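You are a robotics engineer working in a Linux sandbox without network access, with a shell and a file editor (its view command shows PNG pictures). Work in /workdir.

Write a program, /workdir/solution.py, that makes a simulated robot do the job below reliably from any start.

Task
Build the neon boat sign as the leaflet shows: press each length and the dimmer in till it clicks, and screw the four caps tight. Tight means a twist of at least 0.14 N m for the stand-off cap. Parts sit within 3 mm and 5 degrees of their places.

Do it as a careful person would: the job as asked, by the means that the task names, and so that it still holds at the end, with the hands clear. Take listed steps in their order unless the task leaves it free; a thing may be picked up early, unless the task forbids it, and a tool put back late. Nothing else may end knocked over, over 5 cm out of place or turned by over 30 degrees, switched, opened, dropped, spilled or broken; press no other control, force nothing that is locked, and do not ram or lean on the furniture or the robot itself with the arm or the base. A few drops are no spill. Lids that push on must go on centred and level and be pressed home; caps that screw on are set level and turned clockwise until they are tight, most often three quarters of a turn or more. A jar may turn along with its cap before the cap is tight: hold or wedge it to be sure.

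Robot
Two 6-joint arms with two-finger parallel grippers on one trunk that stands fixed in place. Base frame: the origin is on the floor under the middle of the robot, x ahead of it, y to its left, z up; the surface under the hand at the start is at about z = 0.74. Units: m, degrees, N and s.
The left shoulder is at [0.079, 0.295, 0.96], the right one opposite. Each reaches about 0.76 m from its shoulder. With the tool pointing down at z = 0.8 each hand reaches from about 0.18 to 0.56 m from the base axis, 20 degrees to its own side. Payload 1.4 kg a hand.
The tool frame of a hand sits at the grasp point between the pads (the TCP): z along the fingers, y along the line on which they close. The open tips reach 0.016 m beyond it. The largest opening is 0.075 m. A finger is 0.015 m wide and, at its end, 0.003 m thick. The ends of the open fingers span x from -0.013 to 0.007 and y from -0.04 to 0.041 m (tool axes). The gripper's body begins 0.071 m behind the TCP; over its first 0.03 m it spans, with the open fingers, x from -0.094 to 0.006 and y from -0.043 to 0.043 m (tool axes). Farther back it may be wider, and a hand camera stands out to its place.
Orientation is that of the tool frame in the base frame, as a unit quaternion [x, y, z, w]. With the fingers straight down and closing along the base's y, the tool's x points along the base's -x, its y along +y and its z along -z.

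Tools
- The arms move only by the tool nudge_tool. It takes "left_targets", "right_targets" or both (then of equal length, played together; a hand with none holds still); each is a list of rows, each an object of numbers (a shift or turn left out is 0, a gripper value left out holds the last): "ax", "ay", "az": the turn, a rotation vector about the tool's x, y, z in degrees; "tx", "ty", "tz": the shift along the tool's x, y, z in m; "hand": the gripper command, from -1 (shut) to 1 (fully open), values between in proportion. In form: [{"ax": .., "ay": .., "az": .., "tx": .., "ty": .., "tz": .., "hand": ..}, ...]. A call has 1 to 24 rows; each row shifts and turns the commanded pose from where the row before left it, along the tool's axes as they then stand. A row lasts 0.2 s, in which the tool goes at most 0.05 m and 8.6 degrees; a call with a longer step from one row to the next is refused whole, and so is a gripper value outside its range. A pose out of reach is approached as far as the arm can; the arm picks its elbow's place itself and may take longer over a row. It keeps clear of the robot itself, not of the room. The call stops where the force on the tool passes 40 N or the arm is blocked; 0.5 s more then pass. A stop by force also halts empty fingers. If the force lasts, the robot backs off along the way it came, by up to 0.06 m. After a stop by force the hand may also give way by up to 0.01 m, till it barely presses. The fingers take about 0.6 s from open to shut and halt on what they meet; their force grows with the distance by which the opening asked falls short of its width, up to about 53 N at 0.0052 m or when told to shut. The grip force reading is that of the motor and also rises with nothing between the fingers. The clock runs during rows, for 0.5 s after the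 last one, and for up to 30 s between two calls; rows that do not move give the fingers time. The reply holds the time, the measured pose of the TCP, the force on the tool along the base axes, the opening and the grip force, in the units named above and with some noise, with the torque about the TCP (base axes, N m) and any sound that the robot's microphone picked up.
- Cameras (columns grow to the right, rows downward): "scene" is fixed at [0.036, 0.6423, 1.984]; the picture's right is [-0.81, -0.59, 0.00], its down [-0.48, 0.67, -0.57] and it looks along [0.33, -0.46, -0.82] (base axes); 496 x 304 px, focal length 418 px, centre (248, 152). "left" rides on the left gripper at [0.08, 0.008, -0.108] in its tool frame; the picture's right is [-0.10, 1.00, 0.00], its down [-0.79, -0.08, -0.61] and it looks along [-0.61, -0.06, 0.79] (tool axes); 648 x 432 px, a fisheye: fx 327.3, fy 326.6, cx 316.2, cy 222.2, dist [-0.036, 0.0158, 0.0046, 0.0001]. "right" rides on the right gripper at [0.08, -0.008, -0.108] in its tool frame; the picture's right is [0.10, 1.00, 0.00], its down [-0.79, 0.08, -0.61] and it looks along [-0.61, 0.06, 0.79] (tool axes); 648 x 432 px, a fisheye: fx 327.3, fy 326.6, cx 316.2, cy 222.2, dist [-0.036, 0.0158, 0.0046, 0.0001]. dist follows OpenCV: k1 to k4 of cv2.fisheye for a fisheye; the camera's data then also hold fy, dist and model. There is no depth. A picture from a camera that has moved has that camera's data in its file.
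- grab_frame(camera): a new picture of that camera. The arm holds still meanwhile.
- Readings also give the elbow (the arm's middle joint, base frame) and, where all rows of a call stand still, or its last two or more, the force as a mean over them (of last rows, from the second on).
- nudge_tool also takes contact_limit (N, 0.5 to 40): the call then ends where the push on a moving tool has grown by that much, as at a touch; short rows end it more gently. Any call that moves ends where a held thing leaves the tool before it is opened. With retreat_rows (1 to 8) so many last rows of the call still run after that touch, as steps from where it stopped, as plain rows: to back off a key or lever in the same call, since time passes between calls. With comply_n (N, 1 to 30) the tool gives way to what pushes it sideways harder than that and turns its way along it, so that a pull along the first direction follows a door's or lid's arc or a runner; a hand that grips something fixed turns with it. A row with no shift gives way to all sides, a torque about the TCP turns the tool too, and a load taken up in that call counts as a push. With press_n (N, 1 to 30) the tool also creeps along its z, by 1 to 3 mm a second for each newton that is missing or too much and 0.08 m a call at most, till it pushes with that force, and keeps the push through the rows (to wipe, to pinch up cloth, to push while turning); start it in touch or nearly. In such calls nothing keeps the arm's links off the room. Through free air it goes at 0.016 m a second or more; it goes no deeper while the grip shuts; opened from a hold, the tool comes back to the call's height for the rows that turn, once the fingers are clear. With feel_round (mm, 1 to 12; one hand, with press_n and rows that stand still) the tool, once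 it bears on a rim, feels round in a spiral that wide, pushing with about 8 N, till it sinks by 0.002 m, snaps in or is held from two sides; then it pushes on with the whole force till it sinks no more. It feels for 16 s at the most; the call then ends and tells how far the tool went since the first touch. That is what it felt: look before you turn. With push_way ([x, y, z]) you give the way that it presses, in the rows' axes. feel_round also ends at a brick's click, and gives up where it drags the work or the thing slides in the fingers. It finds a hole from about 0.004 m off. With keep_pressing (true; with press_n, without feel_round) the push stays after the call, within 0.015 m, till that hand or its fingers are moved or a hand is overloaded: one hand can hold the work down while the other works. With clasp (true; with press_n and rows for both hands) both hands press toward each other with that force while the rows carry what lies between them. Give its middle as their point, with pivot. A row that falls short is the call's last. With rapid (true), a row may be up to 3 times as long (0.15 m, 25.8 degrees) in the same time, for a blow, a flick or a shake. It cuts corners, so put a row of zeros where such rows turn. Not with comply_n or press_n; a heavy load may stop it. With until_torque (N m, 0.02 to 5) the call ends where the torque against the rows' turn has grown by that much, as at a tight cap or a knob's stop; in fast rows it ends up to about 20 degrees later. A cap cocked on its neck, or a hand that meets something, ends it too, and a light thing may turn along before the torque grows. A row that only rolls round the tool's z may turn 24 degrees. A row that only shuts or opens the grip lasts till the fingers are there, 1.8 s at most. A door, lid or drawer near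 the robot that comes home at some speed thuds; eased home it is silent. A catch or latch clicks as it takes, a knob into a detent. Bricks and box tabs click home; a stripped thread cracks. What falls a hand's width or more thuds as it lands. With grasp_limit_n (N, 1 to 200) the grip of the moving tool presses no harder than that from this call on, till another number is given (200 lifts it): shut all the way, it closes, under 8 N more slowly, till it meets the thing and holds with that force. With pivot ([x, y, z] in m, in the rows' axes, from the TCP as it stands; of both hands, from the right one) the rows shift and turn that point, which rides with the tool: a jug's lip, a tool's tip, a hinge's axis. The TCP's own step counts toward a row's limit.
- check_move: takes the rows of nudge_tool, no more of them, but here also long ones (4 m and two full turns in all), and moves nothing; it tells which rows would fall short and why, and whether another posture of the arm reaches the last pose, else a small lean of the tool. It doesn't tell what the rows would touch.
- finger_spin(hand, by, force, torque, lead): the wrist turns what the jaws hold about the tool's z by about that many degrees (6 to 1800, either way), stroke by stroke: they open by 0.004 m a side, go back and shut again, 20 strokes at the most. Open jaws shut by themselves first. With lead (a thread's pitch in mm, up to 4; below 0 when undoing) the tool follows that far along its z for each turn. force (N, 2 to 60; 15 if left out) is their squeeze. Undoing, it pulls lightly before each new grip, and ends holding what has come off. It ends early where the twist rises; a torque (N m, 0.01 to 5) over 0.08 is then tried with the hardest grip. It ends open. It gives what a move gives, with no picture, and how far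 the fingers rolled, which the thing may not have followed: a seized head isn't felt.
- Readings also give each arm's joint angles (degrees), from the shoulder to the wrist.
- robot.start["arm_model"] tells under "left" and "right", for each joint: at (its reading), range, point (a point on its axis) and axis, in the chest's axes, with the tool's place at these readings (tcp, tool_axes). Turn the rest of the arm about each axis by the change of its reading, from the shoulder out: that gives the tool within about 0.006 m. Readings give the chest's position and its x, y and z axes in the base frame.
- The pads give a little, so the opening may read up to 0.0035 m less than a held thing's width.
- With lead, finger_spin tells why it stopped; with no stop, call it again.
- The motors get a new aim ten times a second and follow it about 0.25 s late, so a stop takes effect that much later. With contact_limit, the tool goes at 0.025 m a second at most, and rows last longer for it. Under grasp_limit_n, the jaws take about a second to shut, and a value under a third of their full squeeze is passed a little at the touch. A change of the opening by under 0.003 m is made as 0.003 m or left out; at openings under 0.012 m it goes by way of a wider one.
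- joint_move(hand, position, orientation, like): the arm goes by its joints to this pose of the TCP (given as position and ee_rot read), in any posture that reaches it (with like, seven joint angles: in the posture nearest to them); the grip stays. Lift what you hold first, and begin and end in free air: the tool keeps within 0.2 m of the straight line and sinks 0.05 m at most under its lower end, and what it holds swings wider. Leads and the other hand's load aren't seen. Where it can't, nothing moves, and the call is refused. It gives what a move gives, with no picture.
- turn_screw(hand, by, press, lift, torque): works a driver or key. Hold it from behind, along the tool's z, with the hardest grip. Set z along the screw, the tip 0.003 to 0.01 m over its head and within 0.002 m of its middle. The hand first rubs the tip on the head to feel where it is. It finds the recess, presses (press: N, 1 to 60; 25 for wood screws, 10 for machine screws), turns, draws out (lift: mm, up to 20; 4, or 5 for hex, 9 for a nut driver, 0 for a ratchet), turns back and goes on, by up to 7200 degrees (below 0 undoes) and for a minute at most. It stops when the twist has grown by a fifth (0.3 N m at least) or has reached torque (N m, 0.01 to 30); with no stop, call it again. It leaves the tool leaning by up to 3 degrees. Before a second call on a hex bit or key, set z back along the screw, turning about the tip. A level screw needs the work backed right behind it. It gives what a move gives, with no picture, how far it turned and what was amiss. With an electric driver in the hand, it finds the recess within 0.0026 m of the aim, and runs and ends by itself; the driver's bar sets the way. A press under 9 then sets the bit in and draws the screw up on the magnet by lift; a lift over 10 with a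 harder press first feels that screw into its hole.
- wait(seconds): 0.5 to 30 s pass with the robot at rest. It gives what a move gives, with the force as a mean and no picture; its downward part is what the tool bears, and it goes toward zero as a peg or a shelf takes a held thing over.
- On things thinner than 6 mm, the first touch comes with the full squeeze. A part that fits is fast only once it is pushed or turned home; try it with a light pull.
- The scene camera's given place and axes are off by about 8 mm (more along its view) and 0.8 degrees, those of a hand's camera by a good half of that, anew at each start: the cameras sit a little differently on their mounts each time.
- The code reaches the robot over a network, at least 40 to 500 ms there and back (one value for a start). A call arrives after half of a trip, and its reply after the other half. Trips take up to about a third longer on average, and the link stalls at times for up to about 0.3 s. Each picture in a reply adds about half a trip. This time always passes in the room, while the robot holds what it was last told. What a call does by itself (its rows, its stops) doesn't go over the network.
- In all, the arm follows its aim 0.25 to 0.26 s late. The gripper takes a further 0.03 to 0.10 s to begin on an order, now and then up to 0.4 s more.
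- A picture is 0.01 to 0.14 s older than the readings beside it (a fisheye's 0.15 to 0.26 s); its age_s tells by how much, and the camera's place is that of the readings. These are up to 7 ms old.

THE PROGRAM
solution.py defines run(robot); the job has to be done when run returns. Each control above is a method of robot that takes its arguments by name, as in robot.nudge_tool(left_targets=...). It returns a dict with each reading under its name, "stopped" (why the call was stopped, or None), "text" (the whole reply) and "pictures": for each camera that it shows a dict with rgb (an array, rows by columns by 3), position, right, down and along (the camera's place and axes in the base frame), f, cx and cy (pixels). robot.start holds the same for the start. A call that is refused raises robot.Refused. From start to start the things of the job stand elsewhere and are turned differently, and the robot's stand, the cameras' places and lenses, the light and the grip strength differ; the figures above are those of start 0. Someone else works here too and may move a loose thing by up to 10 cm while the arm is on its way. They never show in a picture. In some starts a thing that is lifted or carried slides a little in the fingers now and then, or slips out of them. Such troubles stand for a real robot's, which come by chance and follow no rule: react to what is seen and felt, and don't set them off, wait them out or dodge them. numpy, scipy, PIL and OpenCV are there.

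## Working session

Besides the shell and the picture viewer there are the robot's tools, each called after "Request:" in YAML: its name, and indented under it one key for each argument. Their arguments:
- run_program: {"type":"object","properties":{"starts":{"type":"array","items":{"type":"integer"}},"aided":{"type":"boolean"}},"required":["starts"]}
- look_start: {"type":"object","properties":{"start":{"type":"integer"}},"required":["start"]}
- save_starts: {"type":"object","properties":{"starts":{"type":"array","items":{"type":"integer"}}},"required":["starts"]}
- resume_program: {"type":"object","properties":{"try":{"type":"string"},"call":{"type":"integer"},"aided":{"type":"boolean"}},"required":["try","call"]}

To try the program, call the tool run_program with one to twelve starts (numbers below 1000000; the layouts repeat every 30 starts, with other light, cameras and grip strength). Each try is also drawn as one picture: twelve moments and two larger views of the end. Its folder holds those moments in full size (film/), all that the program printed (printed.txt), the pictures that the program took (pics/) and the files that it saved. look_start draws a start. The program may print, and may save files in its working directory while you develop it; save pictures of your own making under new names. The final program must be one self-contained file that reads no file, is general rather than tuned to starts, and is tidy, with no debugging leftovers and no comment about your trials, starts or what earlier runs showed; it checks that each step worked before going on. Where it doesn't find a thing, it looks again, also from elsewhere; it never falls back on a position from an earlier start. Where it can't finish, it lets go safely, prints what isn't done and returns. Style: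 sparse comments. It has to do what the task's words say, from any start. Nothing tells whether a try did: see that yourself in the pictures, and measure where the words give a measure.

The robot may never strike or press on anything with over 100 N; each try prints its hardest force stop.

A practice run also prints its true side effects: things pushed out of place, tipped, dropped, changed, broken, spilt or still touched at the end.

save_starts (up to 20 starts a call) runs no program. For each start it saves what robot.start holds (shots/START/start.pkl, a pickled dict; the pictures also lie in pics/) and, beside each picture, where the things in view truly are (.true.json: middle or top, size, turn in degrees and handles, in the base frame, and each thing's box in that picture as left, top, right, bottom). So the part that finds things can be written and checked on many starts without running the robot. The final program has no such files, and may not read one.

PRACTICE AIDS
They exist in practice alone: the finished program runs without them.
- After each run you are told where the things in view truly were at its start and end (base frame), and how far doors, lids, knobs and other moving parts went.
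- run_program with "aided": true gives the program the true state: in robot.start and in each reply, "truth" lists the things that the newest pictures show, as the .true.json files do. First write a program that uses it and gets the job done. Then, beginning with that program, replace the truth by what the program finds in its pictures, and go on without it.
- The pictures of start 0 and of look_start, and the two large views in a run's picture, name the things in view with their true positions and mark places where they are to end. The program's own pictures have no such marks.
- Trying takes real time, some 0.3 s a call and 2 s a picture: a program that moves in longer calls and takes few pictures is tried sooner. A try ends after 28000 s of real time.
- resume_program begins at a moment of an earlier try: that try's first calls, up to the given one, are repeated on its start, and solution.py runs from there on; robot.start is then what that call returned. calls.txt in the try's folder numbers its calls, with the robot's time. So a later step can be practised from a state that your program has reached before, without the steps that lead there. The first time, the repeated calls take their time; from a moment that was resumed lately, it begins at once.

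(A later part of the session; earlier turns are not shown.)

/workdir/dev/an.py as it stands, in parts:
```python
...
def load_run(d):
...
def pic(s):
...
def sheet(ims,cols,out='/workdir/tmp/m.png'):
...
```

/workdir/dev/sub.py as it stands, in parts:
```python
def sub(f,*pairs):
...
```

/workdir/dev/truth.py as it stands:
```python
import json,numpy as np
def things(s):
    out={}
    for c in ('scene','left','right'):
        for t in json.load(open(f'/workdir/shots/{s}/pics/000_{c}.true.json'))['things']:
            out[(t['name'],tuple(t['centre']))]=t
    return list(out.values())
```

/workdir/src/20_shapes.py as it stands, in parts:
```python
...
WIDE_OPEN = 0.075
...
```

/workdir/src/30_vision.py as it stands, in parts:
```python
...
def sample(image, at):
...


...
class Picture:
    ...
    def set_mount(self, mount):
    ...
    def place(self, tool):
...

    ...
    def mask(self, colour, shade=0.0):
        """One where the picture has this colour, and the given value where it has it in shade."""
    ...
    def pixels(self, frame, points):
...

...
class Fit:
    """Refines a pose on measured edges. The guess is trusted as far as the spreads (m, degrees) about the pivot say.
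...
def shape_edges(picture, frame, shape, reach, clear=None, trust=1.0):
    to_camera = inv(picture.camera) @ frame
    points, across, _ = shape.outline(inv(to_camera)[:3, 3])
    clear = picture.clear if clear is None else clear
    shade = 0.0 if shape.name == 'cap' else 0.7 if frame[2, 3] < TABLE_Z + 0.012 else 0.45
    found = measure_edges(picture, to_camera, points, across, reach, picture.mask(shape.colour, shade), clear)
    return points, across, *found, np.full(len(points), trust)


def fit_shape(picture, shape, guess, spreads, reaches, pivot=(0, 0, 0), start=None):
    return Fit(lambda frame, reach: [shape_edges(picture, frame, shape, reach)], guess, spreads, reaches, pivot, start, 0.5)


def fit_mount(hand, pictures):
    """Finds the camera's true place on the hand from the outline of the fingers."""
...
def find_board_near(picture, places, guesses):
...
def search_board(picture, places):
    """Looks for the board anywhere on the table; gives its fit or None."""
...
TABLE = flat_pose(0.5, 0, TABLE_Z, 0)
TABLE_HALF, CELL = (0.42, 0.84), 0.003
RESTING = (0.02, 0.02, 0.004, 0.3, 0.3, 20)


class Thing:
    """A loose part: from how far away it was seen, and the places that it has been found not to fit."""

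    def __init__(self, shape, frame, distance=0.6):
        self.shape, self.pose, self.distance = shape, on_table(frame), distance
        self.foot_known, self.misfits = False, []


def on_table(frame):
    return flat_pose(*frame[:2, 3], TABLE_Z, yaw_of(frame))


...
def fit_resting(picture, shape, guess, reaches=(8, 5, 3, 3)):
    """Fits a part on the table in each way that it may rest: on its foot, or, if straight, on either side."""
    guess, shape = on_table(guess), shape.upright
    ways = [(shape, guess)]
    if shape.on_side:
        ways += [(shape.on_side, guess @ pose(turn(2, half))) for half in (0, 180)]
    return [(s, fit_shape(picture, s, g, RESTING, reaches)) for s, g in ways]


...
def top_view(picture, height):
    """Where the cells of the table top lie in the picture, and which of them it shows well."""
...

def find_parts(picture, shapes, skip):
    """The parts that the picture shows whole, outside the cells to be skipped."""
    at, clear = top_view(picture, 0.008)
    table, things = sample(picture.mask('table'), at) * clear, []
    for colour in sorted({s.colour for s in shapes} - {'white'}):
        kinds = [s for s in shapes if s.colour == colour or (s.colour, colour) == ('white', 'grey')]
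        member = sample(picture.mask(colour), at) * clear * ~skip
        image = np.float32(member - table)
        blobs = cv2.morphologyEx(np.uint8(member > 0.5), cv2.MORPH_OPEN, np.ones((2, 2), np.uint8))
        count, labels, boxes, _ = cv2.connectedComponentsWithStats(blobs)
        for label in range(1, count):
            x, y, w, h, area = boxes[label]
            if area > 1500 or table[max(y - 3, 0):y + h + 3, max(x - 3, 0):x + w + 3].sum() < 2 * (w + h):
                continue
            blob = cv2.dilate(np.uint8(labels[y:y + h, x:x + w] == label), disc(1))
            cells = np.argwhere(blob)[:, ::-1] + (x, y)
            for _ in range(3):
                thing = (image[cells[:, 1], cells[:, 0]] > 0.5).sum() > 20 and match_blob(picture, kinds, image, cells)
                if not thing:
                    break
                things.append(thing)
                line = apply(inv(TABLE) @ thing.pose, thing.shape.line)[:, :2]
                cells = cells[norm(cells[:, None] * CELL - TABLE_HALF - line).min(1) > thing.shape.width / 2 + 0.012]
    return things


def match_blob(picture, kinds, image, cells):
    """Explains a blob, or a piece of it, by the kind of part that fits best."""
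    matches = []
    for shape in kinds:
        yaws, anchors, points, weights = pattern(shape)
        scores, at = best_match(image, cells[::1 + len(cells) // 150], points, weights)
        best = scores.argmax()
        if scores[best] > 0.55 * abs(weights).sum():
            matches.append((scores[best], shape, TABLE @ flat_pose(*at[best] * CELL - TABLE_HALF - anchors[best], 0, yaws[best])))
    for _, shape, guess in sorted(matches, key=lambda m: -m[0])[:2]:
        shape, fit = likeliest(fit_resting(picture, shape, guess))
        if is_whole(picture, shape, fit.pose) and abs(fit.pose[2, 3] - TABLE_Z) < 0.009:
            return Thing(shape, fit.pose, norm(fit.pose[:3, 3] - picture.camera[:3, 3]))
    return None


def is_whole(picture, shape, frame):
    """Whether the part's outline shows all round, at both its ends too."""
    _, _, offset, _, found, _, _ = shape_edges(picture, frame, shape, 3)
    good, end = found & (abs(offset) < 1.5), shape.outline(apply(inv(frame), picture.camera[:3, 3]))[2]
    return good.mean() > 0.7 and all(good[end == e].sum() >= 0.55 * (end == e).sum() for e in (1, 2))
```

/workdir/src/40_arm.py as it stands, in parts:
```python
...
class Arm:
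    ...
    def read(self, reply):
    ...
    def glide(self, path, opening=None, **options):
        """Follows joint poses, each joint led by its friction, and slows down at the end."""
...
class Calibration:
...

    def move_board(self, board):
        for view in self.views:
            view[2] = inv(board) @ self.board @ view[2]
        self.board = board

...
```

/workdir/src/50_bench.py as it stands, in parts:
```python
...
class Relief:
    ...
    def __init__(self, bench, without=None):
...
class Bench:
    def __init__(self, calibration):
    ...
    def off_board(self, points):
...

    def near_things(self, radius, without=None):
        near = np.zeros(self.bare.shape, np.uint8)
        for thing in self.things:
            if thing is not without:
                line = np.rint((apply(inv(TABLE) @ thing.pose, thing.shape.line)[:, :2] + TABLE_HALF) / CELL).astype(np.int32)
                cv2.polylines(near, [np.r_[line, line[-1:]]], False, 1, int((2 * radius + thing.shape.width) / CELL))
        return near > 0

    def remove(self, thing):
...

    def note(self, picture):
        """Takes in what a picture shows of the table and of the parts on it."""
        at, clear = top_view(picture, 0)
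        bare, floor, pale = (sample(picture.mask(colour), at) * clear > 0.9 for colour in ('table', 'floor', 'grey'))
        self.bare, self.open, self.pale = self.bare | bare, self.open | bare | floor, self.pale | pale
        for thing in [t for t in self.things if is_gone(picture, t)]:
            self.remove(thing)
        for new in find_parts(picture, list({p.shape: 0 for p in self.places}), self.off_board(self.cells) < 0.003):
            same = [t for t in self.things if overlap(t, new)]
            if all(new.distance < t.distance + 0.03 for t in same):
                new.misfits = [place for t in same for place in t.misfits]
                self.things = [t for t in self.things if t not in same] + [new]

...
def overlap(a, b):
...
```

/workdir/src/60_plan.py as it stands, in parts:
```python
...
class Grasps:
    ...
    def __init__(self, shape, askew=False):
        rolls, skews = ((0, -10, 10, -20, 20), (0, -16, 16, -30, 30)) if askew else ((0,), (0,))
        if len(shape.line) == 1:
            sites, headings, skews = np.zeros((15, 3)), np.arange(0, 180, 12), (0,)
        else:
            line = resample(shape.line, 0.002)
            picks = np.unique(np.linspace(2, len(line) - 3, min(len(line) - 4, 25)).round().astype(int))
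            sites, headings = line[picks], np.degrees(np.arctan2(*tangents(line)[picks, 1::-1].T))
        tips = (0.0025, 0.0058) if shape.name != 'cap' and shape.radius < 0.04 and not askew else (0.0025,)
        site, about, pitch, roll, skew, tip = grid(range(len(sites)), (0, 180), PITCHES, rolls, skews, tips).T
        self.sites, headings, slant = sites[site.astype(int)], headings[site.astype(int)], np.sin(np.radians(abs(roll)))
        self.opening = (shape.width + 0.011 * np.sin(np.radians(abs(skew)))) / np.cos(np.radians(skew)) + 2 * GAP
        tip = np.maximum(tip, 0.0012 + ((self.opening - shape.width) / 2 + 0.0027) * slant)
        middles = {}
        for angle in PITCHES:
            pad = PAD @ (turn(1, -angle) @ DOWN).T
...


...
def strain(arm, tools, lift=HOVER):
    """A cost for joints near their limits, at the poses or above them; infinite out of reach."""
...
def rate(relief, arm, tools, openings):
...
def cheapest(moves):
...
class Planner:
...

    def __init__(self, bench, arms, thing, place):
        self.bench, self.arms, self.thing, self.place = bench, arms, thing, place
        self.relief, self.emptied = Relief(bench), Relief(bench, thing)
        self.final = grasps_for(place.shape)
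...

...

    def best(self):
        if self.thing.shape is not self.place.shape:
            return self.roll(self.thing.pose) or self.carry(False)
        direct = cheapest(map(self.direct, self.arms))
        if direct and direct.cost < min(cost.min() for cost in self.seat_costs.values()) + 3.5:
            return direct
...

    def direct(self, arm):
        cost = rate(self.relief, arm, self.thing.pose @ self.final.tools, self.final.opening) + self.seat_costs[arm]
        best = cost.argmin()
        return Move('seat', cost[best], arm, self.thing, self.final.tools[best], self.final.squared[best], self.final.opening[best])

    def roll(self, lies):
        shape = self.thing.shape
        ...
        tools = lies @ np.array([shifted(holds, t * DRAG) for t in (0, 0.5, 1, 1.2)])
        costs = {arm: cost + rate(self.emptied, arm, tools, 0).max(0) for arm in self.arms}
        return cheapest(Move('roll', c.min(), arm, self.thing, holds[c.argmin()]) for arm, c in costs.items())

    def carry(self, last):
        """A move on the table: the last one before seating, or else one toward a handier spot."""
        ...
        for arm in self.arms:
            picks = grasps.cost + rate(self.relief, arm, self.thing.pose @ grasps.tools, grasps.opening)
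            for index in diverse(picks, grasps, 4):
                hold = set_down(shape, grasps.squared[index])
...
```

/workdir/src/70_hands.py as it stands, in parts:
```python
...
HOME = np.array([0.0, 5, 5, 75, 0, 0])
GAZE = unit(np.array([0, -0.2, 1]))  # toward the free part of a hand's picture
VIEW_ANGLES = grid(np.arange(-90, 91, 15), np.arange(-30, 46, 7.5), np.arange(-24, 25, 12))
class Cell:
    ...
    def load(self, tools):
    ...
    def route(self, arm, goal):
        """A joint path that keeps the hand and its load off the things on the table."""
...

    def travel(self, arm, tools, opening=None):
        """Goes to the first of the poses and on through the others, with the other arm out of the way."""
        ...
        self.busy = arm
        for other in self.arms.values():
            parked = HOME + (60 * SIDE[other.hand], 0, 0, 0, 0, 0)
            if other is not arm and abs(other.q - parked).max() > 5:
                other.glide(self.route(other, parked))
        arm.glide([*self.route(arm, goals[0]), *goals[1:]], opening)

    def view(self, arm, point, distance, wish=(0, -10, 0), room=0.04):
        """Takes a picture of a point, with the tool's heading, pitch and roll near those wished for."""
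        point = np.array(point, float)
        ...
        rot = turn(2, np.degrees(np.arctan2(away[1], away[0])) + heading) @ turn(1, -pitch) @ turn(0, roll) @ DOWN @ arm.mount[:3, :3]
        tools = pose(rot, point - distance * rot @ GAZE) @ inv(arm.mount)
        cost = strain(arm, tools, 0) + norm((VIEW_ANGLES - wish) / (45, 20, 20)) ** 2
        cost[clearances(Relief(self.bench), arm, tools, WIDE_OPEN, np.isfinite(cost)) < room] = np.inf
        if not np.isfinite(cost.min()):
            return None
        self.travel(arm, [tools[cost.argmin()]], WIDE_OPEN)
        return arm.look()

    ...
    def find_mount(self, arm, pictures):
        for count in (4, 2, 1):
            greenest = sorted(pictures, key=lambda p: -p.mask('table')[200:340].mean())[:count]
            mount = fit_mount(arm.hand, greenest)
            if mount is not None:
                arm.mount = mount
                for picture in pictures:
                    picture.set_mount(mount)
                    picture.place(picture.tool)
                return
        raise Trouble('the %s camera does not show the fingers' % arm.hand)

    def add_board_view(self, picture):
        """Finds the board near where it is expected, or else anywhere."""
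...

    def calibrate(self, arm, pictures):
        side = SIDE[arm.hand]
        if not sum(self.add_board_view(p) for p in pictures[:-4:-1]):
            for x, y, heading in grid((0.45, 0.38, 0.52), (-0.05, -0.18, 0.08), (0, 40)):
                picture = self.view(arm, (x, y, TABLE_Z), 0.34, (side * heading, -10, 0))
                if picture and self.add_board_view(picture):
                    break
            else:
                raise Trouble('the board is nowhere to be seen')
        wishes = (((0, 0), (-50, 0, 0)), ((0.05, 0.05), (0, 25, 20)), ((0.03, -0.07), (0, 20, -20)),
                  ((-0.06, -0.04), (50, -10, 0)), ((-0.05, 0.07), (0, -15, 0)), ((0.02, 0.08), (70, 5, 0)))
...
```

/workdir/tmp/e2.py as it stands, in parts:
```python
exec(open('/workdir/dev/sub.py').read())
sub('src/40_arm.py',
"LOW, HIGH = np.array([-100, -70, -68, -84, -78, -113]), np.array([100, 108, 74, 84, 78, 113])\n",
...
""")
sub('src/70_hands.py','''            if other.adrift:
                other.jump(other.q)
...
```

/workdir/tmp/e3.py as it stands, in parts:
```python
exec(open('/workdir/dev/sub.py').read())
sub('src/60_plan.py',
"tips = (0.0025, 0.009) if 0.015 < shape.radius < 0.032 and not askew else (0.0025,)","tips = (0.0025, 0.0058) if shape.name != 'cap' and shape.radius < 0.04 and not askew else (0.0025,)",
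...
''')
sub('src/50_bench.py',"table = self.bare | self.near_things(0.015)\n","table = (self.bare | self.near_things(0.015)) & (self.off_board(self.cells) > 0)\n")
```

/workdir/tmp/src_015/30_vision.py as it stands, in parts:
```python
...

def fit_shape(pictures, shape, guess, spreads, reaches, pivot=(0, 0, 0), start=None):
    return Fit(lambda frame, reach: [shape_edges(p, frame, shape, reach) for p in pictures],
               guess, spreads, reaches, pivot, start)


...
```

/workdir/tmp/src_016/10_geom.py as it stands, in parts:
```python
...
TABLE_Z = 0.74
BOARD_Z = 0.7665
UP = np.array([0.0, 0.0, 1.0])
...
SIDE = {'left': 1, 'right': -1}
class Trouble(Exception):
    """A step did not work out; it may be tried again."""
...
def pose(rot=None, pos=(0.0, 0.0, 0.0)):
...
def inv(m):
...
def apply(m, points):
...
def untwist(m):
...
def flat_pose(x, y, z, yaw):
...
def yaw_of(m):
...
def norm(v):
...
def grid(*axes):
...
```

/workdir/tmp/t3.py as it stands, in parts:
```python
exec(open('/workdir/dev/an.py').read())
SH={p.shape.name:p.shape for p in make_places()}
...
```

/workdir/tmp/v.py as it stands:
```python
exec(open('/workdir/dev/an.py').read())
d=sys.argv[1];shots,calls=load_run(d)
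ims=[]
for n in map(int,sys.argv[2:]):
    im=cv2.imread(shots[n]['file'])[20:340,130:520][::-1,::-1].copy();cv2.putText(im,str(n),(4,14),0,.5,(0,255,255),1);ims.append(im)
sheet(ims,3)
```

```bash
cd /workdir; grep -B7 -A4 "TROUBLE the move was" runs/016_start4/log.txt runs/016_start0/log.txt | cut -d/ -f3- | cut -c1-260; grep -B3 -A1 "fingers have missed" runs/016_start3/log.txt | cut -c1-200; grep -v "^  #" runs/016_start2/log.txt | tail -25 | cut -c1-260
```

```text
log.txt-TROUBLE the deck line rests on another side than it seemed to
log.txt-checkpoint c76 call 76 t 135.0
log.txt-MOVE gull right cost 1.7 seat None from [ 0.3  -0.18] hold [-7.19 -3.36 26.06] tilt 24 t 135.0 call 76
log.txt-  spot 34 gull 43 0.96 sd 1.2 [12.7] [ 0.59  0.47  0.91 -0.01 -0.03 -0.29]
log.txt-  close 42 0.93 [-0.22 -0.43 -0.09  0.   -0.04 -0.04] open 0.033 z 0.8
log.txt-  grip miss [ 1.49  0.75 -0.59 -0.12 -0.26  0.62]
log.txt-  #84 nudge_tool: stopped in row 3 (right hand): the held thing left the tool; the commanded pose is now the measured one
log.txt:TROUBLE the move was stopped: stopped in row 3 (right hand): the held thing left the tool; the commanded pose is now the measured one
log.txt-checkpoint c84 call 84 t 152.2
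log.txt-MOVE gull right cost 1.6 seat None from [ 0.41 -0.57] hold [-7.19 -3.36 26.06] tilt 24 t 152.2 call 84
log.txt-  spot 36 gull 42 0.93 sd 1.2 [13.8] [ 0.67 -0.64  0.22 -0.01 -0.03 -0.43]
log.txt-  close 39 0.91 [ 0.14  0.25 -0.18  0.   -0.03 -0.24] open 0.033 z 0.0
--
log.txt-  put miss [ 2.63  2.53 -1.35 -0.96  0.43 -0.36] F [-3.  -2.   6.9]
log.txt-checkpoint c130 call 130 t 212.1
log.txt-MOVE gull right cost 1.5 seat None from [ 0.56 -0.29] hold [-7.19 -3.36 26.06] tilt 24 t 212.1 call 130
log.txt-  spot 49 gull 42 0.93 sd 1.2 [14.5] [-2.43  0.63  2.04 -0.01 -0.03 -2.64]
log.txt-  close 42 0.93 [-0.3  -0.69 -1.38  0.   -0.08 -0.18] open 0.033 z 0.7
log.txt-  grip miss [ 0.33 -0.35  0.13  0.33  0.35 -0.7 ]
log.txt-  #137 nudge_tool: stopped in row 3 (right hand): the held thing left the tool; the commanded pose is now the measured one
log.txt:TROUBLE the move was stopped: stopped in row 3 (right hand): the held thing left the tool; the commanded pose is now the measured one
--
log.txt-  drag miss [  2.58  22.37 -12.94] F [-8.3  3.4  1.2]
log.txt-checkpoint c221 call 221 t 380.7
log.txt-MOVE deck line left cost 0.6 seat None from [0.47 0.21] hold [-8.55  0.   18.5 ] tilt 0 t 380.7 call 221
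log.txt-  spot 69 deck line 67 1.00 sd 0.6 [1.2, 156.0, 161.8] [-4.16 -2.07  1.29  0.    0.   -2.12]
log.txt-  close 67 1.00 [ 2.22  0.79 -0.72 -0.01  0.08 -0.29] open 0.033 z 0.6
log.txt-  grip miss [-17.04   8.54  -6.43   5.44   7.24   0.78]
log.txt-  #230 nudge_tool: stopped in row 1 (left hand): the held thing left the tool; the commanded pose is now the measured one
log.txt:TROUBLE the move was stopped: stopped in row 1 (left hand): the held thing left the tool; the commanded pose is now the measured one
log.txt-checkpoint c233 call 233 t 401.0
log.txt-MOVE deck line left cost 0.6 seat None from [0.47 0.21] hold [ 8.55 -0.   18.5 ] tilt 0 t 401.0 call 233
log.txt-  spot 71 deck line 0 0.00 sd 28.3 [268.0, 268.0, 268.0] [0. 0. 0. 0. 0. 0.]
log.txt-TROUBLE the deck line does not lie where it was seen
  spot 70 sun 74 0.99 sd 0.5 [12.0] [-0.15 -0.14  0.97  0.    0.1  -0.35]
  close 74 0.97 [ 0.67  0.91  0.42 -0.02  0.1  -0.31] open 0.033 z 1.4
  grip miss [ 38.73  -3.62 -23.98  -1.01 -11.64  -1.21]
TROUBLE the fingers have missed the sun
checkpoint c263 call 263 t 450.4
--
  spot 72 sun 76 1.00 sd 0.5 [10.1] [-0.56  2.18  0.89 -0.02  0.07  0.1 ]
  close 76 1.00 [ 1.31 -1.44  0.47  0.01  0.13 -0.26] open 0.033 z 1.4
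  grip miss [ 41.28  -5.23 -22.94  -0.85 -12.49  -0.98]
TROUBLE the fingers have missed the sun
key 0.295
checkpoint survey call 52 t 86.9
[('dimmer', [0.26, 0.456]), ('pennant', [0.335, 0.44]), ('deck line', [0.609, 0.316]), ('long gleam', [0.503, 0.319]), ('short gleam', [0.492, 0.421]), ('jib', [0.419, 0.315]), ('mast', [0.309, 0.25]), ('hull', [0.215, 0.268]), ('mainsail', [0.409, 0.211]), ('
MOVE cap right seat 0.643157488749543 [ 0.49 -0.4 ] [ 0.26 -0.2 ] t 86.9 call 52
  spot 24 cap 15 0.50 sd 1.1 [55.7] [-3.81 -0.42  5.1   0.01  0.02 -0.02]
Traceback (most recent call last):
  File "solution.py", line 1801, in run
    try: f(robot)
         ~^^^^^^^
  File "solution.py", line 1857, in run
    cap_trial(job,near,(12,12,12,12,20,30,50))
    ~~~~~~~~~^^^^^^^^^^^^^^^^^^^^^^^^^^^^^^^^^
  File "solution.py", line 1827, in cap_trial
    job.take(move);log('  w',arm.width)
    ~~~~~~~~^^^^^^
  File "solution.py", line 1543, in take
    lies = self.approach(move)
  File "solution.py", line 1509, in approach
    lies = self.spot_again(thing, arm.look())[thing.shape is not thing.shape.upright][1].pose
           ~~~~~~~~~~~~~~~^^^^^^^^^^^^^^^^^^^
  File "solution.py", line 1478, in spot_again
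    raise Trouble('the %s does not lie where it was seen' % shape.name)
<run_path>.Trouble: the cap does not lie where it was seen
```

```bash
cd /workdir; cat dev/plantest.py; cat dev/replay.py; cat dev/load.py; nproc; free -g
```

```text
exec(open('/workdir/dev/load.py').read());exec(open('/workdir/dev/truth.py').read())
class R: pass
def setup(s,seed=0):
    r=R();r.start=pickle.load(open(f'/workdir/shots/{s}/start.pkl','rb'))
    arms={h:Arm(r,h) for h in SIDE};cal=Calibration(arms);th=things(s);b=[t for t in th if 'board' in t['name']][0]
    cal.board=flat_pose(*b['centre'][:2],BOARD_Z,b['yaw']);bench=Bench(cal);rng=np.random.default_rng(s+seed)
    sh={p.shape.name:p.shape for p in bench.places}
    for t in th:
        n=t['name'].replace('neon ','')
        if n not in sh: continue
        k=sh[n];yaw=t['yaw']+(90 if n in('mast','dimmer') else 0)
        if t['tilt']>45: k=k.on_side;pass
        mid=(k.points.max(0)+k.points.min(0))/2*[1,1,0]
        bench.things.append(Thing(k,flat_pose(*t['centre'][:2],TABLE_Z,yaw)@pose(None,-mid),.3))
    c=bench.cells;near=min(apply(t.pose,t.shape.points)[:,0].min() for t in bench.things)-.015
    near=min(near,apply(cal.board,grid((-.18,.18),(-.135,.135),(0,)))[:,0].min()-.02)
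    leaf=(c[...,0]>b['centre'][0]+.24)&(abs(c[...,1]-b['centre'][1]-.03)<.17)&~bench.near_things(.03)
    bench.bare=(c[...,0]>near)&(abs(c[...,1]-b['centre'][1])<.62)&~leaf;bench.open=~leaf;bench.pale=leaf
    while sum(t.shape.name=='cap' for t in bench.things)<4:
        p=np.array([rng.uniform(near+.03,.72),rng.uniform(-.65,-.1),TABLE_Z])
        if norm(p[:2]-[.06,-.3])<.69 and bench.off_board(p)>.03 and min(norm(apply(t.pose,t.shape.line)-p).min() for t in bench.things)>.04 and not(p[0]>b['centre'][0]+.2 and abs(p[1]-b['centre'][1]-.03)<.2):
            bench.things.append(Thing(sh['cap'],pose(None,p),.3))
    return bench,list(arms.values())
if __name__=='__main__':
  for s in map(int,sys.argv[1:]):
    bench,arms=setup(s);out=[];t0=time.time();n=0
    for place in bench.places:
        th=[t for t in bench.things if t.shape.upright is place.shape]
        th=min(th,key=lambda t:norm(t.pose[:3,3]-(bench.board@place.seat)[:3,3]));o=''
        for k in range(6):
            pl=Planner(bench,arms,th,place);m=pl.best();n+=1
            if m is None: o+='NONE' if any(np.isfinite(c).any() for c in pl.seat_costs.values()) else 'NOSEAT';break
            h=m.arm.hand[0]
            if m.kind=='seat' and place.shape.name=='cap':
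                o+='%s%.0f:%d'%(h,m.cost,7.5*len(longest_stroke(pl.relief,m.arm,bench.board@place.seat,m.hold))-7.5);break
            if m.kind=='seat':
                c,seat,short=rate_seats(bench,pl.relief,m.arm,place,m.hold[None]);lean=angle_between(seat[0,:3,2],UP)
                o+='%s%.0f'%(h,m.cost)+('s'*int(short[0]>0))+('/%.0f'%lean if lean>1 else '');break
            o+=h+('R' if m.kind=='roll' else 'M')+('%.0f'%m.cost if m.cost>9 else '')+'>';th.pose=th.pose@pose(None,(0,.012,0)) if m.kind=='roll' else m.spot
            if m.kind=='roll': th.shape=th.shape.upright
        else: o+='LOOP'
        bench.things.remove(th);place.state='seated';out.append(place.shape.name[:4]+':'+o)
    print(s,n,'%.0fs'%(time.time()-t0),' '.join(out),flush=True)
# replays a recorded run through the program that made it: G=load(run); patch G.*; play(G,run)
import pickle,glob,os,json,cv2,types,sys,numpy as np
class Done(BaseException): pass
class Replay:
    class Refused(Exception): pass
    def __init__(s,d,upto=1e9):
        d='/workdir/runs/'+d;s.shots,s.calls=pickle.load(open(d+'/calls.pkl','rb'));s.i=0;s.n=0;s.upto=upto
        s.files=[f for f in sorted(glob.glob(d+'/pics/*.png'),key=lambda f:int(os.path.basename(f).split('_')[0])) if not os.path.basename(f).startswith('000')][-len(s.shots):]
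        s.start=pickle.load(open(d+'/start.pkl','rb')) if os.path.exists(d+'/start.pkl') else pickle.load(open('/workdir/shots/%s/start.pkl'%d.split('start')[1],'rb'))
    def __getattr__(s,name):
        if name.startswith('_'): raise AttributeError(name)
        def call(**k):
            if s.i>=min(len(s.calls),s.upto): raise Done
            c=s.calls[s.i];s.i+=1
            if c[1]!=name: print('DIVERGED at',c[0],c[1],name);raise Done
            r=dict(c[3],pictures={})
            if name=='grab_frame':
                f=s.files[s.n];j=json.load(open(f[:-3]+'json'));j['rgb']=cv2.imread(f)[...,::-1].copy();r['pictures']={k['camera']:j};r['truth']=s.shots[s.n]['truth'];s.n+=1
            return r
        return call
def load(d):
    os.makedirs('/workdir/tmp/rp',exist_ok=True);os.chdir('/workdir/tmp/rp');G=types.ModuleType('sol');sys.modules['sol']=G
    exec(compile(open('/workdir/runs/%s/solution.py'%d).read(),'sol.py','exec'),G.__dict__);return G
def play(G,d,upto=1e9):
    try: G.run(Replay(d,upto))
    except Done: pass
import glob,pickle,time,sys,json
for _f in sorted(glob.glob('/workdir/src/*.py')):
    exec(compile(open(_f).read(),_f,'exec'))
np.set_printoptions(precision=3,suppress=True,linewidth=200)
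def draw(picture,frame,shape,im,col=(255,0,255),sc=1):
    pts,_,_=shape.outline(apply(inv(frame),picture.camera[:3,3]))
    for u in picture.pixels(frame,pts): cv2.circle(im,tuple(int(round(c*16)) for c in (u+.5)*sc-.5),12,col,-1,cv2.LINE_AA,4)
2
               total        used        free      shared  buff/cache   available
Mem:               3           0           3           0           0           3
Swap:              0           0           0
```

```bash
cd /workdir; cat > tmp/q.py <<'E'
import pickle,sys
shots,calls=pickle.load(open('/workdir/runs/016_start4/calls.pkl','rb'))
for c in calls:
    if c[0] in (82,83,84,85,92,93,94,95,135,136,137):
        r=c[3];k={a:(len(b) if isinstance(b,list) else b) for a,b in c[2].items()}
        print(c[0],c[1],k,r['time_s'],r['right_position'],r['right_width'],r['right_grip_force'],r['right_ft_force'],r['stopped'])
E
python3 tmp/q.py; sed -n '/MOVE gull right cost 1.6/,/TROUBLE/p' runs/016_start4/log.txt | cut -c1-200 | head -40; python3 tmp/v.py 016_start4 35 36 37 38 50 41
```

```text
82 nudge_tool {'right_targets': 6} 148.9 [0.3007, -0.1684, 0.7707] 0.0333 0.2 [-0.4, -2.1, 3.0] None
83 nudge_tool {'right_targets': 1, 'grasp_limit_n': 45} 150.4 [0.3025, -0.1677, 0.7707] 0.0085 36.6 [-1.4, -1.6, 7.0] None
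84 nudge_tool {'right_targets': 5} 152.2 [0.3042, -0.1671, 0.8067] 0.0 0.0 [-0.2, -0.4, -1.1] stopped in row 3 (right hand): the held thing left the tool; the commanded pose is now the measured one
85 joint_move {'hand': 'right', 'position': 3, 'like': 7, 'orientation': 4} 153.5 [0.3043, -0.1671, 0.8066] 0.0 0.1 [0.9, 0.5, 0.3] None
92 nudge_tool {'right_targets': 5} 165.1 [0.4239, -0.5699, 0.8091] 0.0104 43.6 [-1.7, 1.0, -4.5] None
MOVE gull right cost 1.6 seat None from [ 0.41 -0.57] hold [-7.19 -3.36 26.06] tilt 24 t 152.2 call 84
  spot 36 gull 42 0.93 sd 1.2 [13.8] [ 0.67 -0.64  0.22 -0.01 -0.03 -0.43]
  close 39 0.91 [ 0.14  0.25 -0.18  0.   -0.03 -0.24] open 0.033 z 0.0
  grip miss [-0.48  0.09  0.59  1.24 -0.32 -0.05]
  hold 38 w 10.4 21 0.88 doubt 53 53 [-1.26 -0.49  0.94 -0.03 -0.25 -1.43]
  hold 39 w 10.9 23 0.88 doubt 65 45 [-0.2  -0.16  1.17  0.18 -0.16  0.39]
  SLID [ 2.5  -0.3   2.98  0.91  0.15  2.42]
  board 218 0.83 [ 0.58  0.23 -0.6   0.09  0.01 -0.03] sd [0.21 0.1  0.16]
  hold 40 w 11.1 22 0.92 doubt 43 38 [-1.47 -0.91 -0.16 -0.23 -0.2  -1.65]
  board 201 0.85 [-0.85  0.16  0.84  0.01  0.02 -0.07] sd [0.18 0.09 0.18]
  hover miss [-0.55 -1.04 -2.65  0.53  1.04  1.13] worst 1.2
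  down miss [ 0.14 -1.06 -8.05  0.44  0.85  1.31] F [-3.6 -0.9  5.5]
  hold 41 w 10.9 22 0.92 doubt 40 37 [ 0.14  0.05  0.24  0.08 -0.04  0.33]
  board 199 0.83 [ 0.05 -0.96 -1.13 -0.15 -0.    0.07] sd [0.18 0.09 0.16]
  off [ 0.71  0.71  0.78  0.78  1.48  1.98  1.58  1.88  9.94 10.16  9.83  9.97] [([0.311, -0.177, 0.748], -66.0, 0), ([0.571, -0.157, 0.784], -94.0, 0)]
  hold 42 w 10.9 22 0.92 doubt 41 36 [-1.46 -0.79 -0.1  -0.18 -0.33 -1.46]
  board 202 0.84 [-0.43  0.16 -0.03  0.16 -0.04  0.09] sd [0.2  0.09 0.16]
  hover miss [ 0.71 -0.84  0.66  0.84  1.05 -0.83] worst 1.4
  down miss [-0.27  0.27 -9.19  0.74  1.36 -0.7 ] F [-7.6 -2.   3.7]
  hold 43 w 10.9 22 0.92 doubt 40 36 [0.21 0.05 0.32 0.17 0.04 0.36]
  board 202 0.84 [ 0.98  0.44 -0.11 -0.04 -0.04 -0.15] sd [0.18 0.09 0.17]
  off [ 0.66  0.6   0.95  0.92  0.55  2.78  1.    2.36  9.99 10.26  9.84 10.01] [([0.311, -0.177, 0.748], -66.0, 0), ([0.571, -0.157, 0.784], -92.0, 1)]
  hold 44 w 10.9 22 0.92 doubt 39 23 [-1.54 -0.67 -0.18 -0.09 -0.26 -1.28]
  board 202 0.82 [-0.29  0.68  1.71  0.11  0.06 -0.06] sd [0.2  0.1  0.16]
  hover miss [ 0.59  0.25 -0.4   1.25  1.27 -0.86] worst 1.4
  down miss [ 0.92  0.79 -6.78  1.41  1.27 -0.94] F [-4.2 -0.7  3.6]
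  hold 45 w 10.9 22 0.92 doubt 42 37 [-1.58 -0.7  -0.22 -0.14 -0.11 -1.21]
  board 201 0.84 [-0.44 -1.25 -1.51 -0.16 -0.02  0.11] sd [0.18 0.09 0.18]
  off [1.77 1.75 1.87 1.86 0.41 1.15 0.56 1.01 8.37 9.38 8.4  9.02] [([0.311, -0.177, 0.748], -66.0, 0), ([0.571, -0.16, 0.783], -92.0, 1)]
  hold 46 w 10.9 22 0.92 doubt 42 37 [-1.55 -0.7  -0.2  -0.1  -0.17 -1.2 ]
  board 205 0.83 [-0.15  0.32  0.88  0.08 -0.01  0.04] sd [0.19 0.1  0.17]
  hover miss [ 0.82  0.08 -0.2   0.87  1.16 -1.06] worst 1.2
  down miss [ 0.8  -0.25 -7.79  0.73  1.28 -1.11] F [-8.2 -1.8  3.3]
  hold 47 w 10.9 22 0.92 doubt 40 37 [-1.56 -0.69 -0.19 -0.11 -0.19 -1.2 ]
  board 202 0.85 [-0.02 -0.55 -1.31 -0.08  0.02  0.01] sd [0.18 0.09 0.17]
  off [-0.09 -0.11  0.03  0.02 -0.06  0.86  0.13  0.68  9.26  9.87  9.23  9.6 ] [([0.311, -0.177, 0.748], -66.0, 0), ([0.571, -0.158, 0.784], -92.0, 1)]
TROUBLE the gull does not go into its placeTraceback (most recent call last):
  File "/workdir/tmp/q.py", line 6, in <module>
    print(c[0],c[1],k,r['time_s'],r['right_position'],r['right_width'],r['right_grip_force'],r['right_ft_force'],r['stopped'])
                      ~^^^^^^^^^^
KeyError: 'time_s'
```

View /workdir/tmp/m.png

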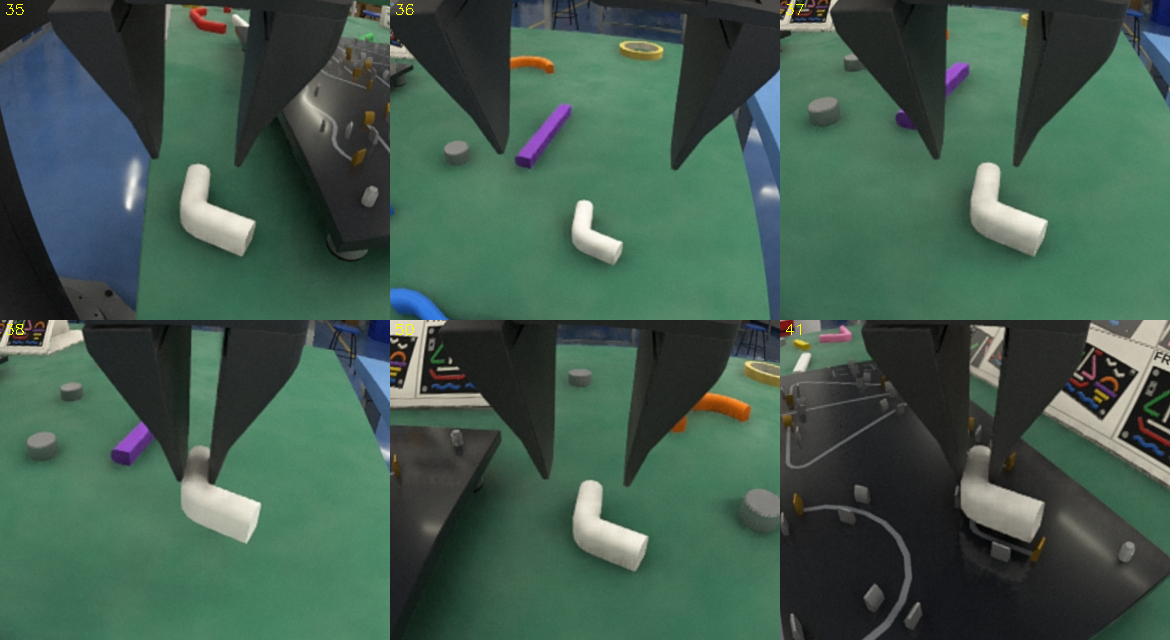

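```bash
cd /workdir; cp -r src tmp/src_016b; cat dev/sub.py; cat > tmp/e1.py <<'E'
exec(open('/workdir/dev/sub.py').read())
sub('30_vision.py',
'''def fit_shape(picture, shape, guess, spreads, reaches, pivot=(0, 0, 0), start=None):
    return Fit(lambda frame, reach: [shape_edges(picture, frame, shape, reach)], guess, spreads, reaches, pivot, start, 0.5)
''','''def fit_shape(pictures, shape, guess, spreads, reaches, pivot=(0, 0, 0), start=None):
    return Fit(lambda frame, reach: [shape_edges(p, frame, shape, reach) for p in pictures],
               guess, spreads, reaches, pivot, start, 0.5)
''',
'''RESTING = (0.02, 0.02, 0.004, 0.3, 0.3, 20)
''','''ON_CLIPS = BOARD_Z + 0.007
RESTING, ASKEW = (0.02, 0.02, 0.004, 0.3, 0.3, 20), (0.02, 0.02, 0.006, 8, 8, 20)
''',
'''    def __init__(self, shape, frame, distance=0.6):
        self.shape, self.pose, self.distance = shape, on_table(frame), distance
        self.foot_known, self.misfits = False, []


def on_table(frame):
    return flat_pose(*frame[:2, 3], TABLE_Z, yaw_of(frame))
''','''    def __init__(self, shape, frame, distance=0.6, misfits=()):
        self.shape, self.pose, self.distance = shape, settled(frame), distance
        self.foot_known, self.misfits = False, list(misfits)


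def is_raised(frame):
    return frame[2, 3] > TABLE_Z + 0.012


def settled(frame):
    return frame if is_raised(frame) else flat_pose(*frame[:2, 3], TABLE_Z, yaw_of(frame))
''',
'''    """Fits a part on the table in each way that it may rest: on its foot, or, if straight, on either side."""
    guess, shape = on_table(guess), shape.upright
''','''    """Fits a loose part in each way that it may rest: on its foot, or, if straight, on either side."""
    shape = shape.upright
''',
'''    return [(s, fit_shape(picture, s, g, RESTING, reaches)) for s, g in ways]''',
'''    return [(s, fit_shape([picture], s, g, ASKEW if is_raised(g) else RESTING, reaches)) for s, g in ways]''',
'''0.7 if frame[2, 3] < TABLE_Z + 0.012 else 0.45''','''0.45 if is_raised(frame) else 0.7''',
'''def find_parts(picture, shapes, skip):
    """The parts that the picture shows whole, outside the cells to be skipped."""
    at, clear = top_view(picture, 0.008)
    table, things = sample(picture.mask('table'), at) * clear, []
    for colour in sorted({s.colour for s in shapes} - {'white'}):
        kinds = [s for s in shapes if s.colour == colour or (s.colour, colour) == ('white', 'grey')]
        member = sample(picture.mask(colour), at) * clear * ~skip
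        image = np.float32(member - table)
''','''def tint(shape):
    return 'grey' if shape.colour in ('white', 'steel') else shape.colour


def find_parts(picture, shapes, skip, level=TABLE_Z):
    """The parts that the picture shows whole at this level, outside the cells to be skipped."""
    at, clear = top_view(picture, level - TABLE_Z + 0.008)
    things = []
    for colour in sorted({tint(s) for s in shapes}):
        kinds = [s for s in shapes if tint(s) == colour]
        member = sample(picture.mask(colour), at) * clear * ~skip
        table = sample(picture.mask('table') if level == TABLE_Z else 1 - picture.mask(colour), at) * clear
        image = np.float32(member - table)
''',
'''match_blob(picture, kinds, image, cells)
                if not thing''','''match_blob(picture, kinds, image, cells, level)
                if not thing''',
'''def match_blob(picture, kinds, image, cells):''','''def match_blob(picture, kinds, image, cells, level):''',
'''            matches.append((scores[best], shape, TABLE @ flat_pose(*at[best] * CELL - TABLE_HALF - anchors[best], 0, yaws[best])))
''','''            x, y = TABLE[:2, 3] + at[best] * CELL - TABLE_HALF - anchors[best]
            matches.append((scores[best], shape, flat_pose(x, y, level, yaws[best])))
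''',
'''        if is_whole(picture, shape, fit.pose) and abs(fit.pose[2, 3] - TABLE_Z) < 0.009:
''','''        if abs(fit.pose[2, 3] - level) < (0.016 if is_raised(guess) else 0.009) and is_whole(picture, shape, fit.pose):
''',
'''    """Whether the part's outline shows all round, at both its ends too."""''',
'''    """Whether the part's outline shows all round; on the open table, at both its ends too."""''',
'''    return good.mean() > 0.7 and all(good[end == e].sum() >= 0.55 * (end == e).sum() for e in (1, 2))
''','''    if is_raised(frame):
        return good.mean() > 0.6
    return good.mean() > 0.7 and all(good[end == e].sum() >= 0.55 * (end == e).sum() for e in (1, 2))


def coverage(picture, shape, frame):
    """Along a part at this pose: how many points the picture shows, and how many of them in the part's colour."""
    points = shape.rings[-1] * (0.6, 0.6, 1) if shape.name == 'cap' else shape.line + 0.013 * UP
    at = picture.pixels(frame, points[None])
    clear = sample(picture.clear, at) > 0.9
    return np.array([clear.sum(), (sample(picture.mask(tint(shape), 1.0), at)[clear] > 0.5).sum()])
''')
sub('50_bench.py',
'''    def note(self, picture):
        """Takes in what a picture shows of the table and of the parts on it."""''',
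'''    def note(self, picture, stray=None):
        """Takes in what a picture shows of the table and of the parts on it, and of a stray part on the board."""''',
'''        for new in find_parts(picture, list({p.shape: 0 for p in self.places}), self.off_board(self.cells) < 0.003):
            same = [t for t in self.things if overlap(t, new)]
''','''        found = find_parts(picture, list({p.shape: 0 for p in self.places}), self.off_board(self.cells) < 0.003)
        if stray and not any(t.shape.upright is stray and self.off_board(t.pose[:3, 3]) < 0.04 for t in found):
            placed = [Thing(p.shape, self.board @ p.seat) for p in self.places if p.state != 'empty' and tint(p.shape) == tint(stray)]
            found += find_parts(picture, [stray], (self.off_board(self.cells) > 0.03) | self.near(placed, 0.004), ON_CLIPS)
        for new in found:
            same = [t for t in self.things if overlap(t, new)]
''',
'''    def near_things(self, radius, without=None):
        near = np.zeros(self.bare.shape, np.uint8)
        for thing in self.things:
            if thing is not without:
                line = np.rint((apply(inv(TABLE) @ thing.pose, thing.shape.line)[:, :2] + TABLE_HALF) / CELL).astype(np.int32)
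                cv2.polylines(near, [np.r_[line, line[-1:]]], False, 1, int((2 * radius + thing.shape.width) / CELL))
        return near > 0
''','''    def near(self, things, radius):
        near = np.zeros(self.bare.shape, np.uint8)
        for thing in things:
            line = np.rint((apply(inv(TABLE) @ thing.pose, thing.shape.line)[:, :2] + TABLE_HALF) / CELL).astype(np.int32)
            cv2.polylines(near, [np.r_[line, line[-1:]]], False, 1, int((2 * radius + thing.shape.width) / CELL))
        return near > 0

    def near_things(self, radius, without=None):
        return self.near([thing for thing in self.things if thing is not without], radius)
''')
sub('70_hands.py',
'''    def view(self, arm, point, distance, wish=(0, -10, 0), room=0.04):
        """Takes a picture of a point, with the tool's heading, pitch and roll near those wished for."""''',
'''    def view(self, arm, point, distance, wish=(0, -10, 0), room=0.04, rate_eyes=None):
        """Takes a picture of a point, with the tool's heading, pitch and roll near those wished for."""''',
'''        tools = pose(rot, point - distance * rot @ GAZE) @ inv(arm.mount)
        cost = strain(arm, tools, 0) + norm((VIEW_ANGLES - wish) / (45, 20, 20)) ** 2
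''','''        eyes = point - distance * rot @ GAZE
        tools = pose(rot, eyes) @ inv(arm.mount)
        cost = strain(arm, tools, 0) + norm((VIEW_ANGLES - wish) / (45, 20, 20)) ** 2 + (rate_eyes(eyes) if rate_eyes else 0)
''',
'''        self.travel(arm, [tools[cost.argmin()]], WIDE_OPEN)
''','''        self.travel(arm, [tools[cost.argmin()]], None if self.held else WIDE_OPEN)
''',
'''        for other in self.arms.values():
            parked = HOME + (60 * SIDE[other.hand], 0, 0, 0, 0, 0)
            if other is not arm and abs(other.q - parked).max() > 5:
                other.glide(self.route(other, parked))
        arm.glide(''','''        for other in self.arms.values():
            if other is not arm:
                self.park(other)
        arm.glide(''',
'''    def travel(self, arm, tools, opening=None):''','''    def park(self, arm):
        parked = HOME + (60 * SIDE[arm.hand], 0, 0, 0, 0, 0)
        if abs(arm.q - parked).max() > 5:
            arm.glide(self.route(arm, parked))

    def travel(self, arm, tools, opening=None):''',
'''        for count in (4, 2, 1):
            greenest = sorted(pictures, key=lambda p: -p.mask('table')[200:340].mean())[:count]
            mount = fit_mount(arm.hand, greenest)
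            if mount is not None:
                arm.mount = mount
                for picture in pictures:
                    picture.set_mount(mount)
                    picture.place(picture.tool)
                return
        raise Trouble('the %s camera does not show the fingers' % arm.hand)
''','''        """Finds the camera on the hand; if the fingers do not stand out, it looks at them over more of the table."""
        for x, y in grid((0.55, 0.45, 0.65), (0.45, 0.3, 0.6)):
            mount = fit_mount(arm.hand, pictures) if pictures else None
            if mount is not None:
                arm.mount = mount
                for picture in pictures:
                    picture.set_mount(mount)
                return
            pictures += filter(None, [self.view(arm, (x, SIDE[arm.hand] * y, TABLE_Z), 0.2)])
        raise Trouble('the %s camera does not show the fingers' % arm.hand)
''',
'''    def calibrate(self, arm, pictures):
        side = SIDE[arm.hand]
        if not sum(self.add_board_view(p) for p in pictures[:-4:-1]):
            for x, y, heading in grid((0.45, 0.38, 0.52), (-0.05, -0.18, 0.08), (0, 40)):
                picture = self.view(arm, (x, y, TABLE_Z), 0.34, (side * heading, -10, 0))
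                if picture and self.add_board_view(picture):
                    break
            else:
                raise Trouble('the board is nowhere to be seen')
''','''    def board_views(self, arm):
        for heading, x, y in grid((0, 40), (0.45, 0.38, 0.52), (-0.05, -0.18, 0.08)):
            picture = self.view(arm, (x, y, TABLE_Z), 0.34, (SIDE[arm.hand] * heading, -10, 0))
            if picture:
                yield picture
        raise Trouble('the board is nowhere to be seen')

    def find_board_again(self, arm):
        for picture in self.board_views(arm):
            fit = search_board(picture, self.bench.places)
            closer = fit and self.view(arm, fit.pose[:3, 3], 0.25)
            fit = closer and find_board_near(closer, self.bench.places, [fit.pose])
            if fit:
                self.calibration.move_board(fit.pose)
                self.bench.note(picture)
                return

    def calibrate(self, arm, pictures):
        side = SIDE[arm.hand]
        if not sum(self.add_board_view(p) for p in pictures[:-4:-1]):
            any(map(self.add_board_view, self.board_views(arm)))
''')
sub('40_arm.py',
'''    def move_board(self, board):
        for view''','''    def move_board(self, seen):
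        board = flat_pose(*seen[:2, 3], BOARD_Z, yaw_of(seen))
        for view''')
sub('60_plan.py',
''' and shape.radius < 0.04 and not askew else''',''' and shape.radius < 0.04 else''',
'''    def __init__(self, bench, arms, thing, place):
        self.bench, self.arms, self.thing, self.place = bench, arms, thing, place
''','''    def __init__(self, bench, arms, thing, place, failed=()):
        self.bench, self.arms, self.thing, self.place, self.failed = bench, arms, thing, place, failed
''',
'''    def best(self):
        if self.thing.shape is not self.place.shape:
            return self.roll(self.thing.pose) or self.carry(False)
        direct = cheapest(map(self.direct, self.arms))
''','''    def repeats(self, arm, holds):
        """A cost for holds like those that have failed."""
        gaps = [untwist(inv(move.hold) @ holds) / np.repeat((0.02, 0.4), 3) for move in self.failed if move.arm is arm]
        return sum(1.5 * np.exp(-norm(gap) ** 2) for gap in gaps)

    def best(self):
        if self.thing.shape is not self.place.shape:
            return self.roll(self.thing.pose) or self.carry(False)
        direct = None if is_raised(self.thing.pose) else cheapest(map(self.direct, self.arms))
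''',
'''self.final.opening) + self.seat_costs[arm]
        best = cost.argmin()''','''self.final.opening)
        cost += self.seat_costs[arm] + self.repeats(arm, self.final.tools)
        best = cost.argmin()''',
'''        costs = {arm: cost + rate(self.emptied, arm, tools, 0).max(0) for arm in self.arms}''',
'''        costs = {arm: cost + rate(self.emptied, arm, tools, 0).max(0) + self.repeats(arm, holds) for arm in self.arms}''',
'''            picks = grasps.cost + rate(self.relief, arm, self.thing.pose @ grasps.tools, grasps.opening)
''','''            picks = rate(self.relief, arm, self.thing.pose @ grasps.tools, grasps.opening)
            picks += grasps.cost + self.repeats(arm, grasps.tools)
''')
E
python3 tmp/e1.py; grep -n "on_table(" src/*.py | grep -v is_on_table
```

```text
def sub(f,*pairs):
    s=open(f).read()
    for a,b in zip(pairs[::2],pairs[1::2]):
        assert s.count(a)==1,(f,a,s.count(a));s=s.replace(a,b)
    open(f,'w').write(s)
src/30_vision.py:301:        self.shape, self.pose, self.distance = shape, on_table(frame), distance
src/30_vision.py:305:def on_table(frame):
src/30_vision.py:325:    guess, shape = on_table(guess), shape.upright
src/80_work.py:40:            thing.shape, thing.pose, thing.foot_known = shape, on_table(fit.pose), False
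src/80_work.py:43:        thing.pose, thing.distance = on_table(own.pose), norm(own.pose[:3, 3] - picture.camera[:3, 3])
src/80_work.py:75:        opening = move.opening and self.widest_opening(arm, on_table(lies) @ move.hold, move.opening)
src/80_work.py:163:        thing.pose, thing.distance = on_table(arm.tool @ inv(self.grasp)), 0.6Traceback (most recent call last):
  File "/workdir/tmp/e1.py", line 2, in <module>
    sub('30_vision.py',
    ~~~^^^^^^^^^^^^^^^^
    '''def fit_shape(picture, shape, guess, spreads, reaches, pivot=(0, 0, 0), start=None):
    ^^^^^^^^^^^^^^^^^^^^^^^^^^^^^^^^^^^^^^^^^^^^^^^^^^^^^^^^^^^^^^^^^^^^^^^^^^^^^^^^^^^^^^^
    ...<82 lines>...
        return np.array([clear.sum(), (sample(picture.mask(tint(shape), 1.0), at)[clear] > 0.5).sum()])
        ^^^^^^^^^^^^^^^^^^^^^^^^^^^^^^^^^^^^^^^^^^^^^^^^^^^^^^^^^^^^^^^^^^^^^^^^^^^^^^^^^^^^^^^^^^^^^^^
    ''')
    ^^^^
  File "<string>", line 2, in sub
FileNotFoundError: [Errno 2] No such file or directory: '30_vision.py'
```

```bash
cd /workdir/src; python3 ../tmp/e1.py; cd ..; cat > tmp/q.py <<'E'
exec(open('/workdir/dev/an.py').read())
ims=[]
for d in ('016_start0','016_start3','016_start4','016_start2'):
    shots,calls=load_run(d);best=[]
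    for s in shots:
        t=s['truth'];t=t['things'] if isinstance(t,dict) else t or []
        for x in t:
            if 'dimmer' in x['name']:
                c=np.array(x['centre']);best.append((norm(c-(s['tool']@s['mount'])[:3,3]),s,c))
    best.sort(key=lambda b:b[0])
    for dist,s,c in best[:2]:
        p=pic(s);u=p.pixels(np.eye(4),c[None])[0].astype(int).clip(45,[600,385])
        im=cv2.resize(p.raw[u[1]-45:u[1]+45,u[0]-45:u[0]+45],None,fx=3,fy=3,interpolation=cv2.INTER_CUBIC);cv2.putText(im,'%.2f'%dist,(4,14),0,.5,(0,255,255),1);ims.append(im)
sheet(ims,4)
E
python3 tmp/q.py
```

```text
(no output)
```

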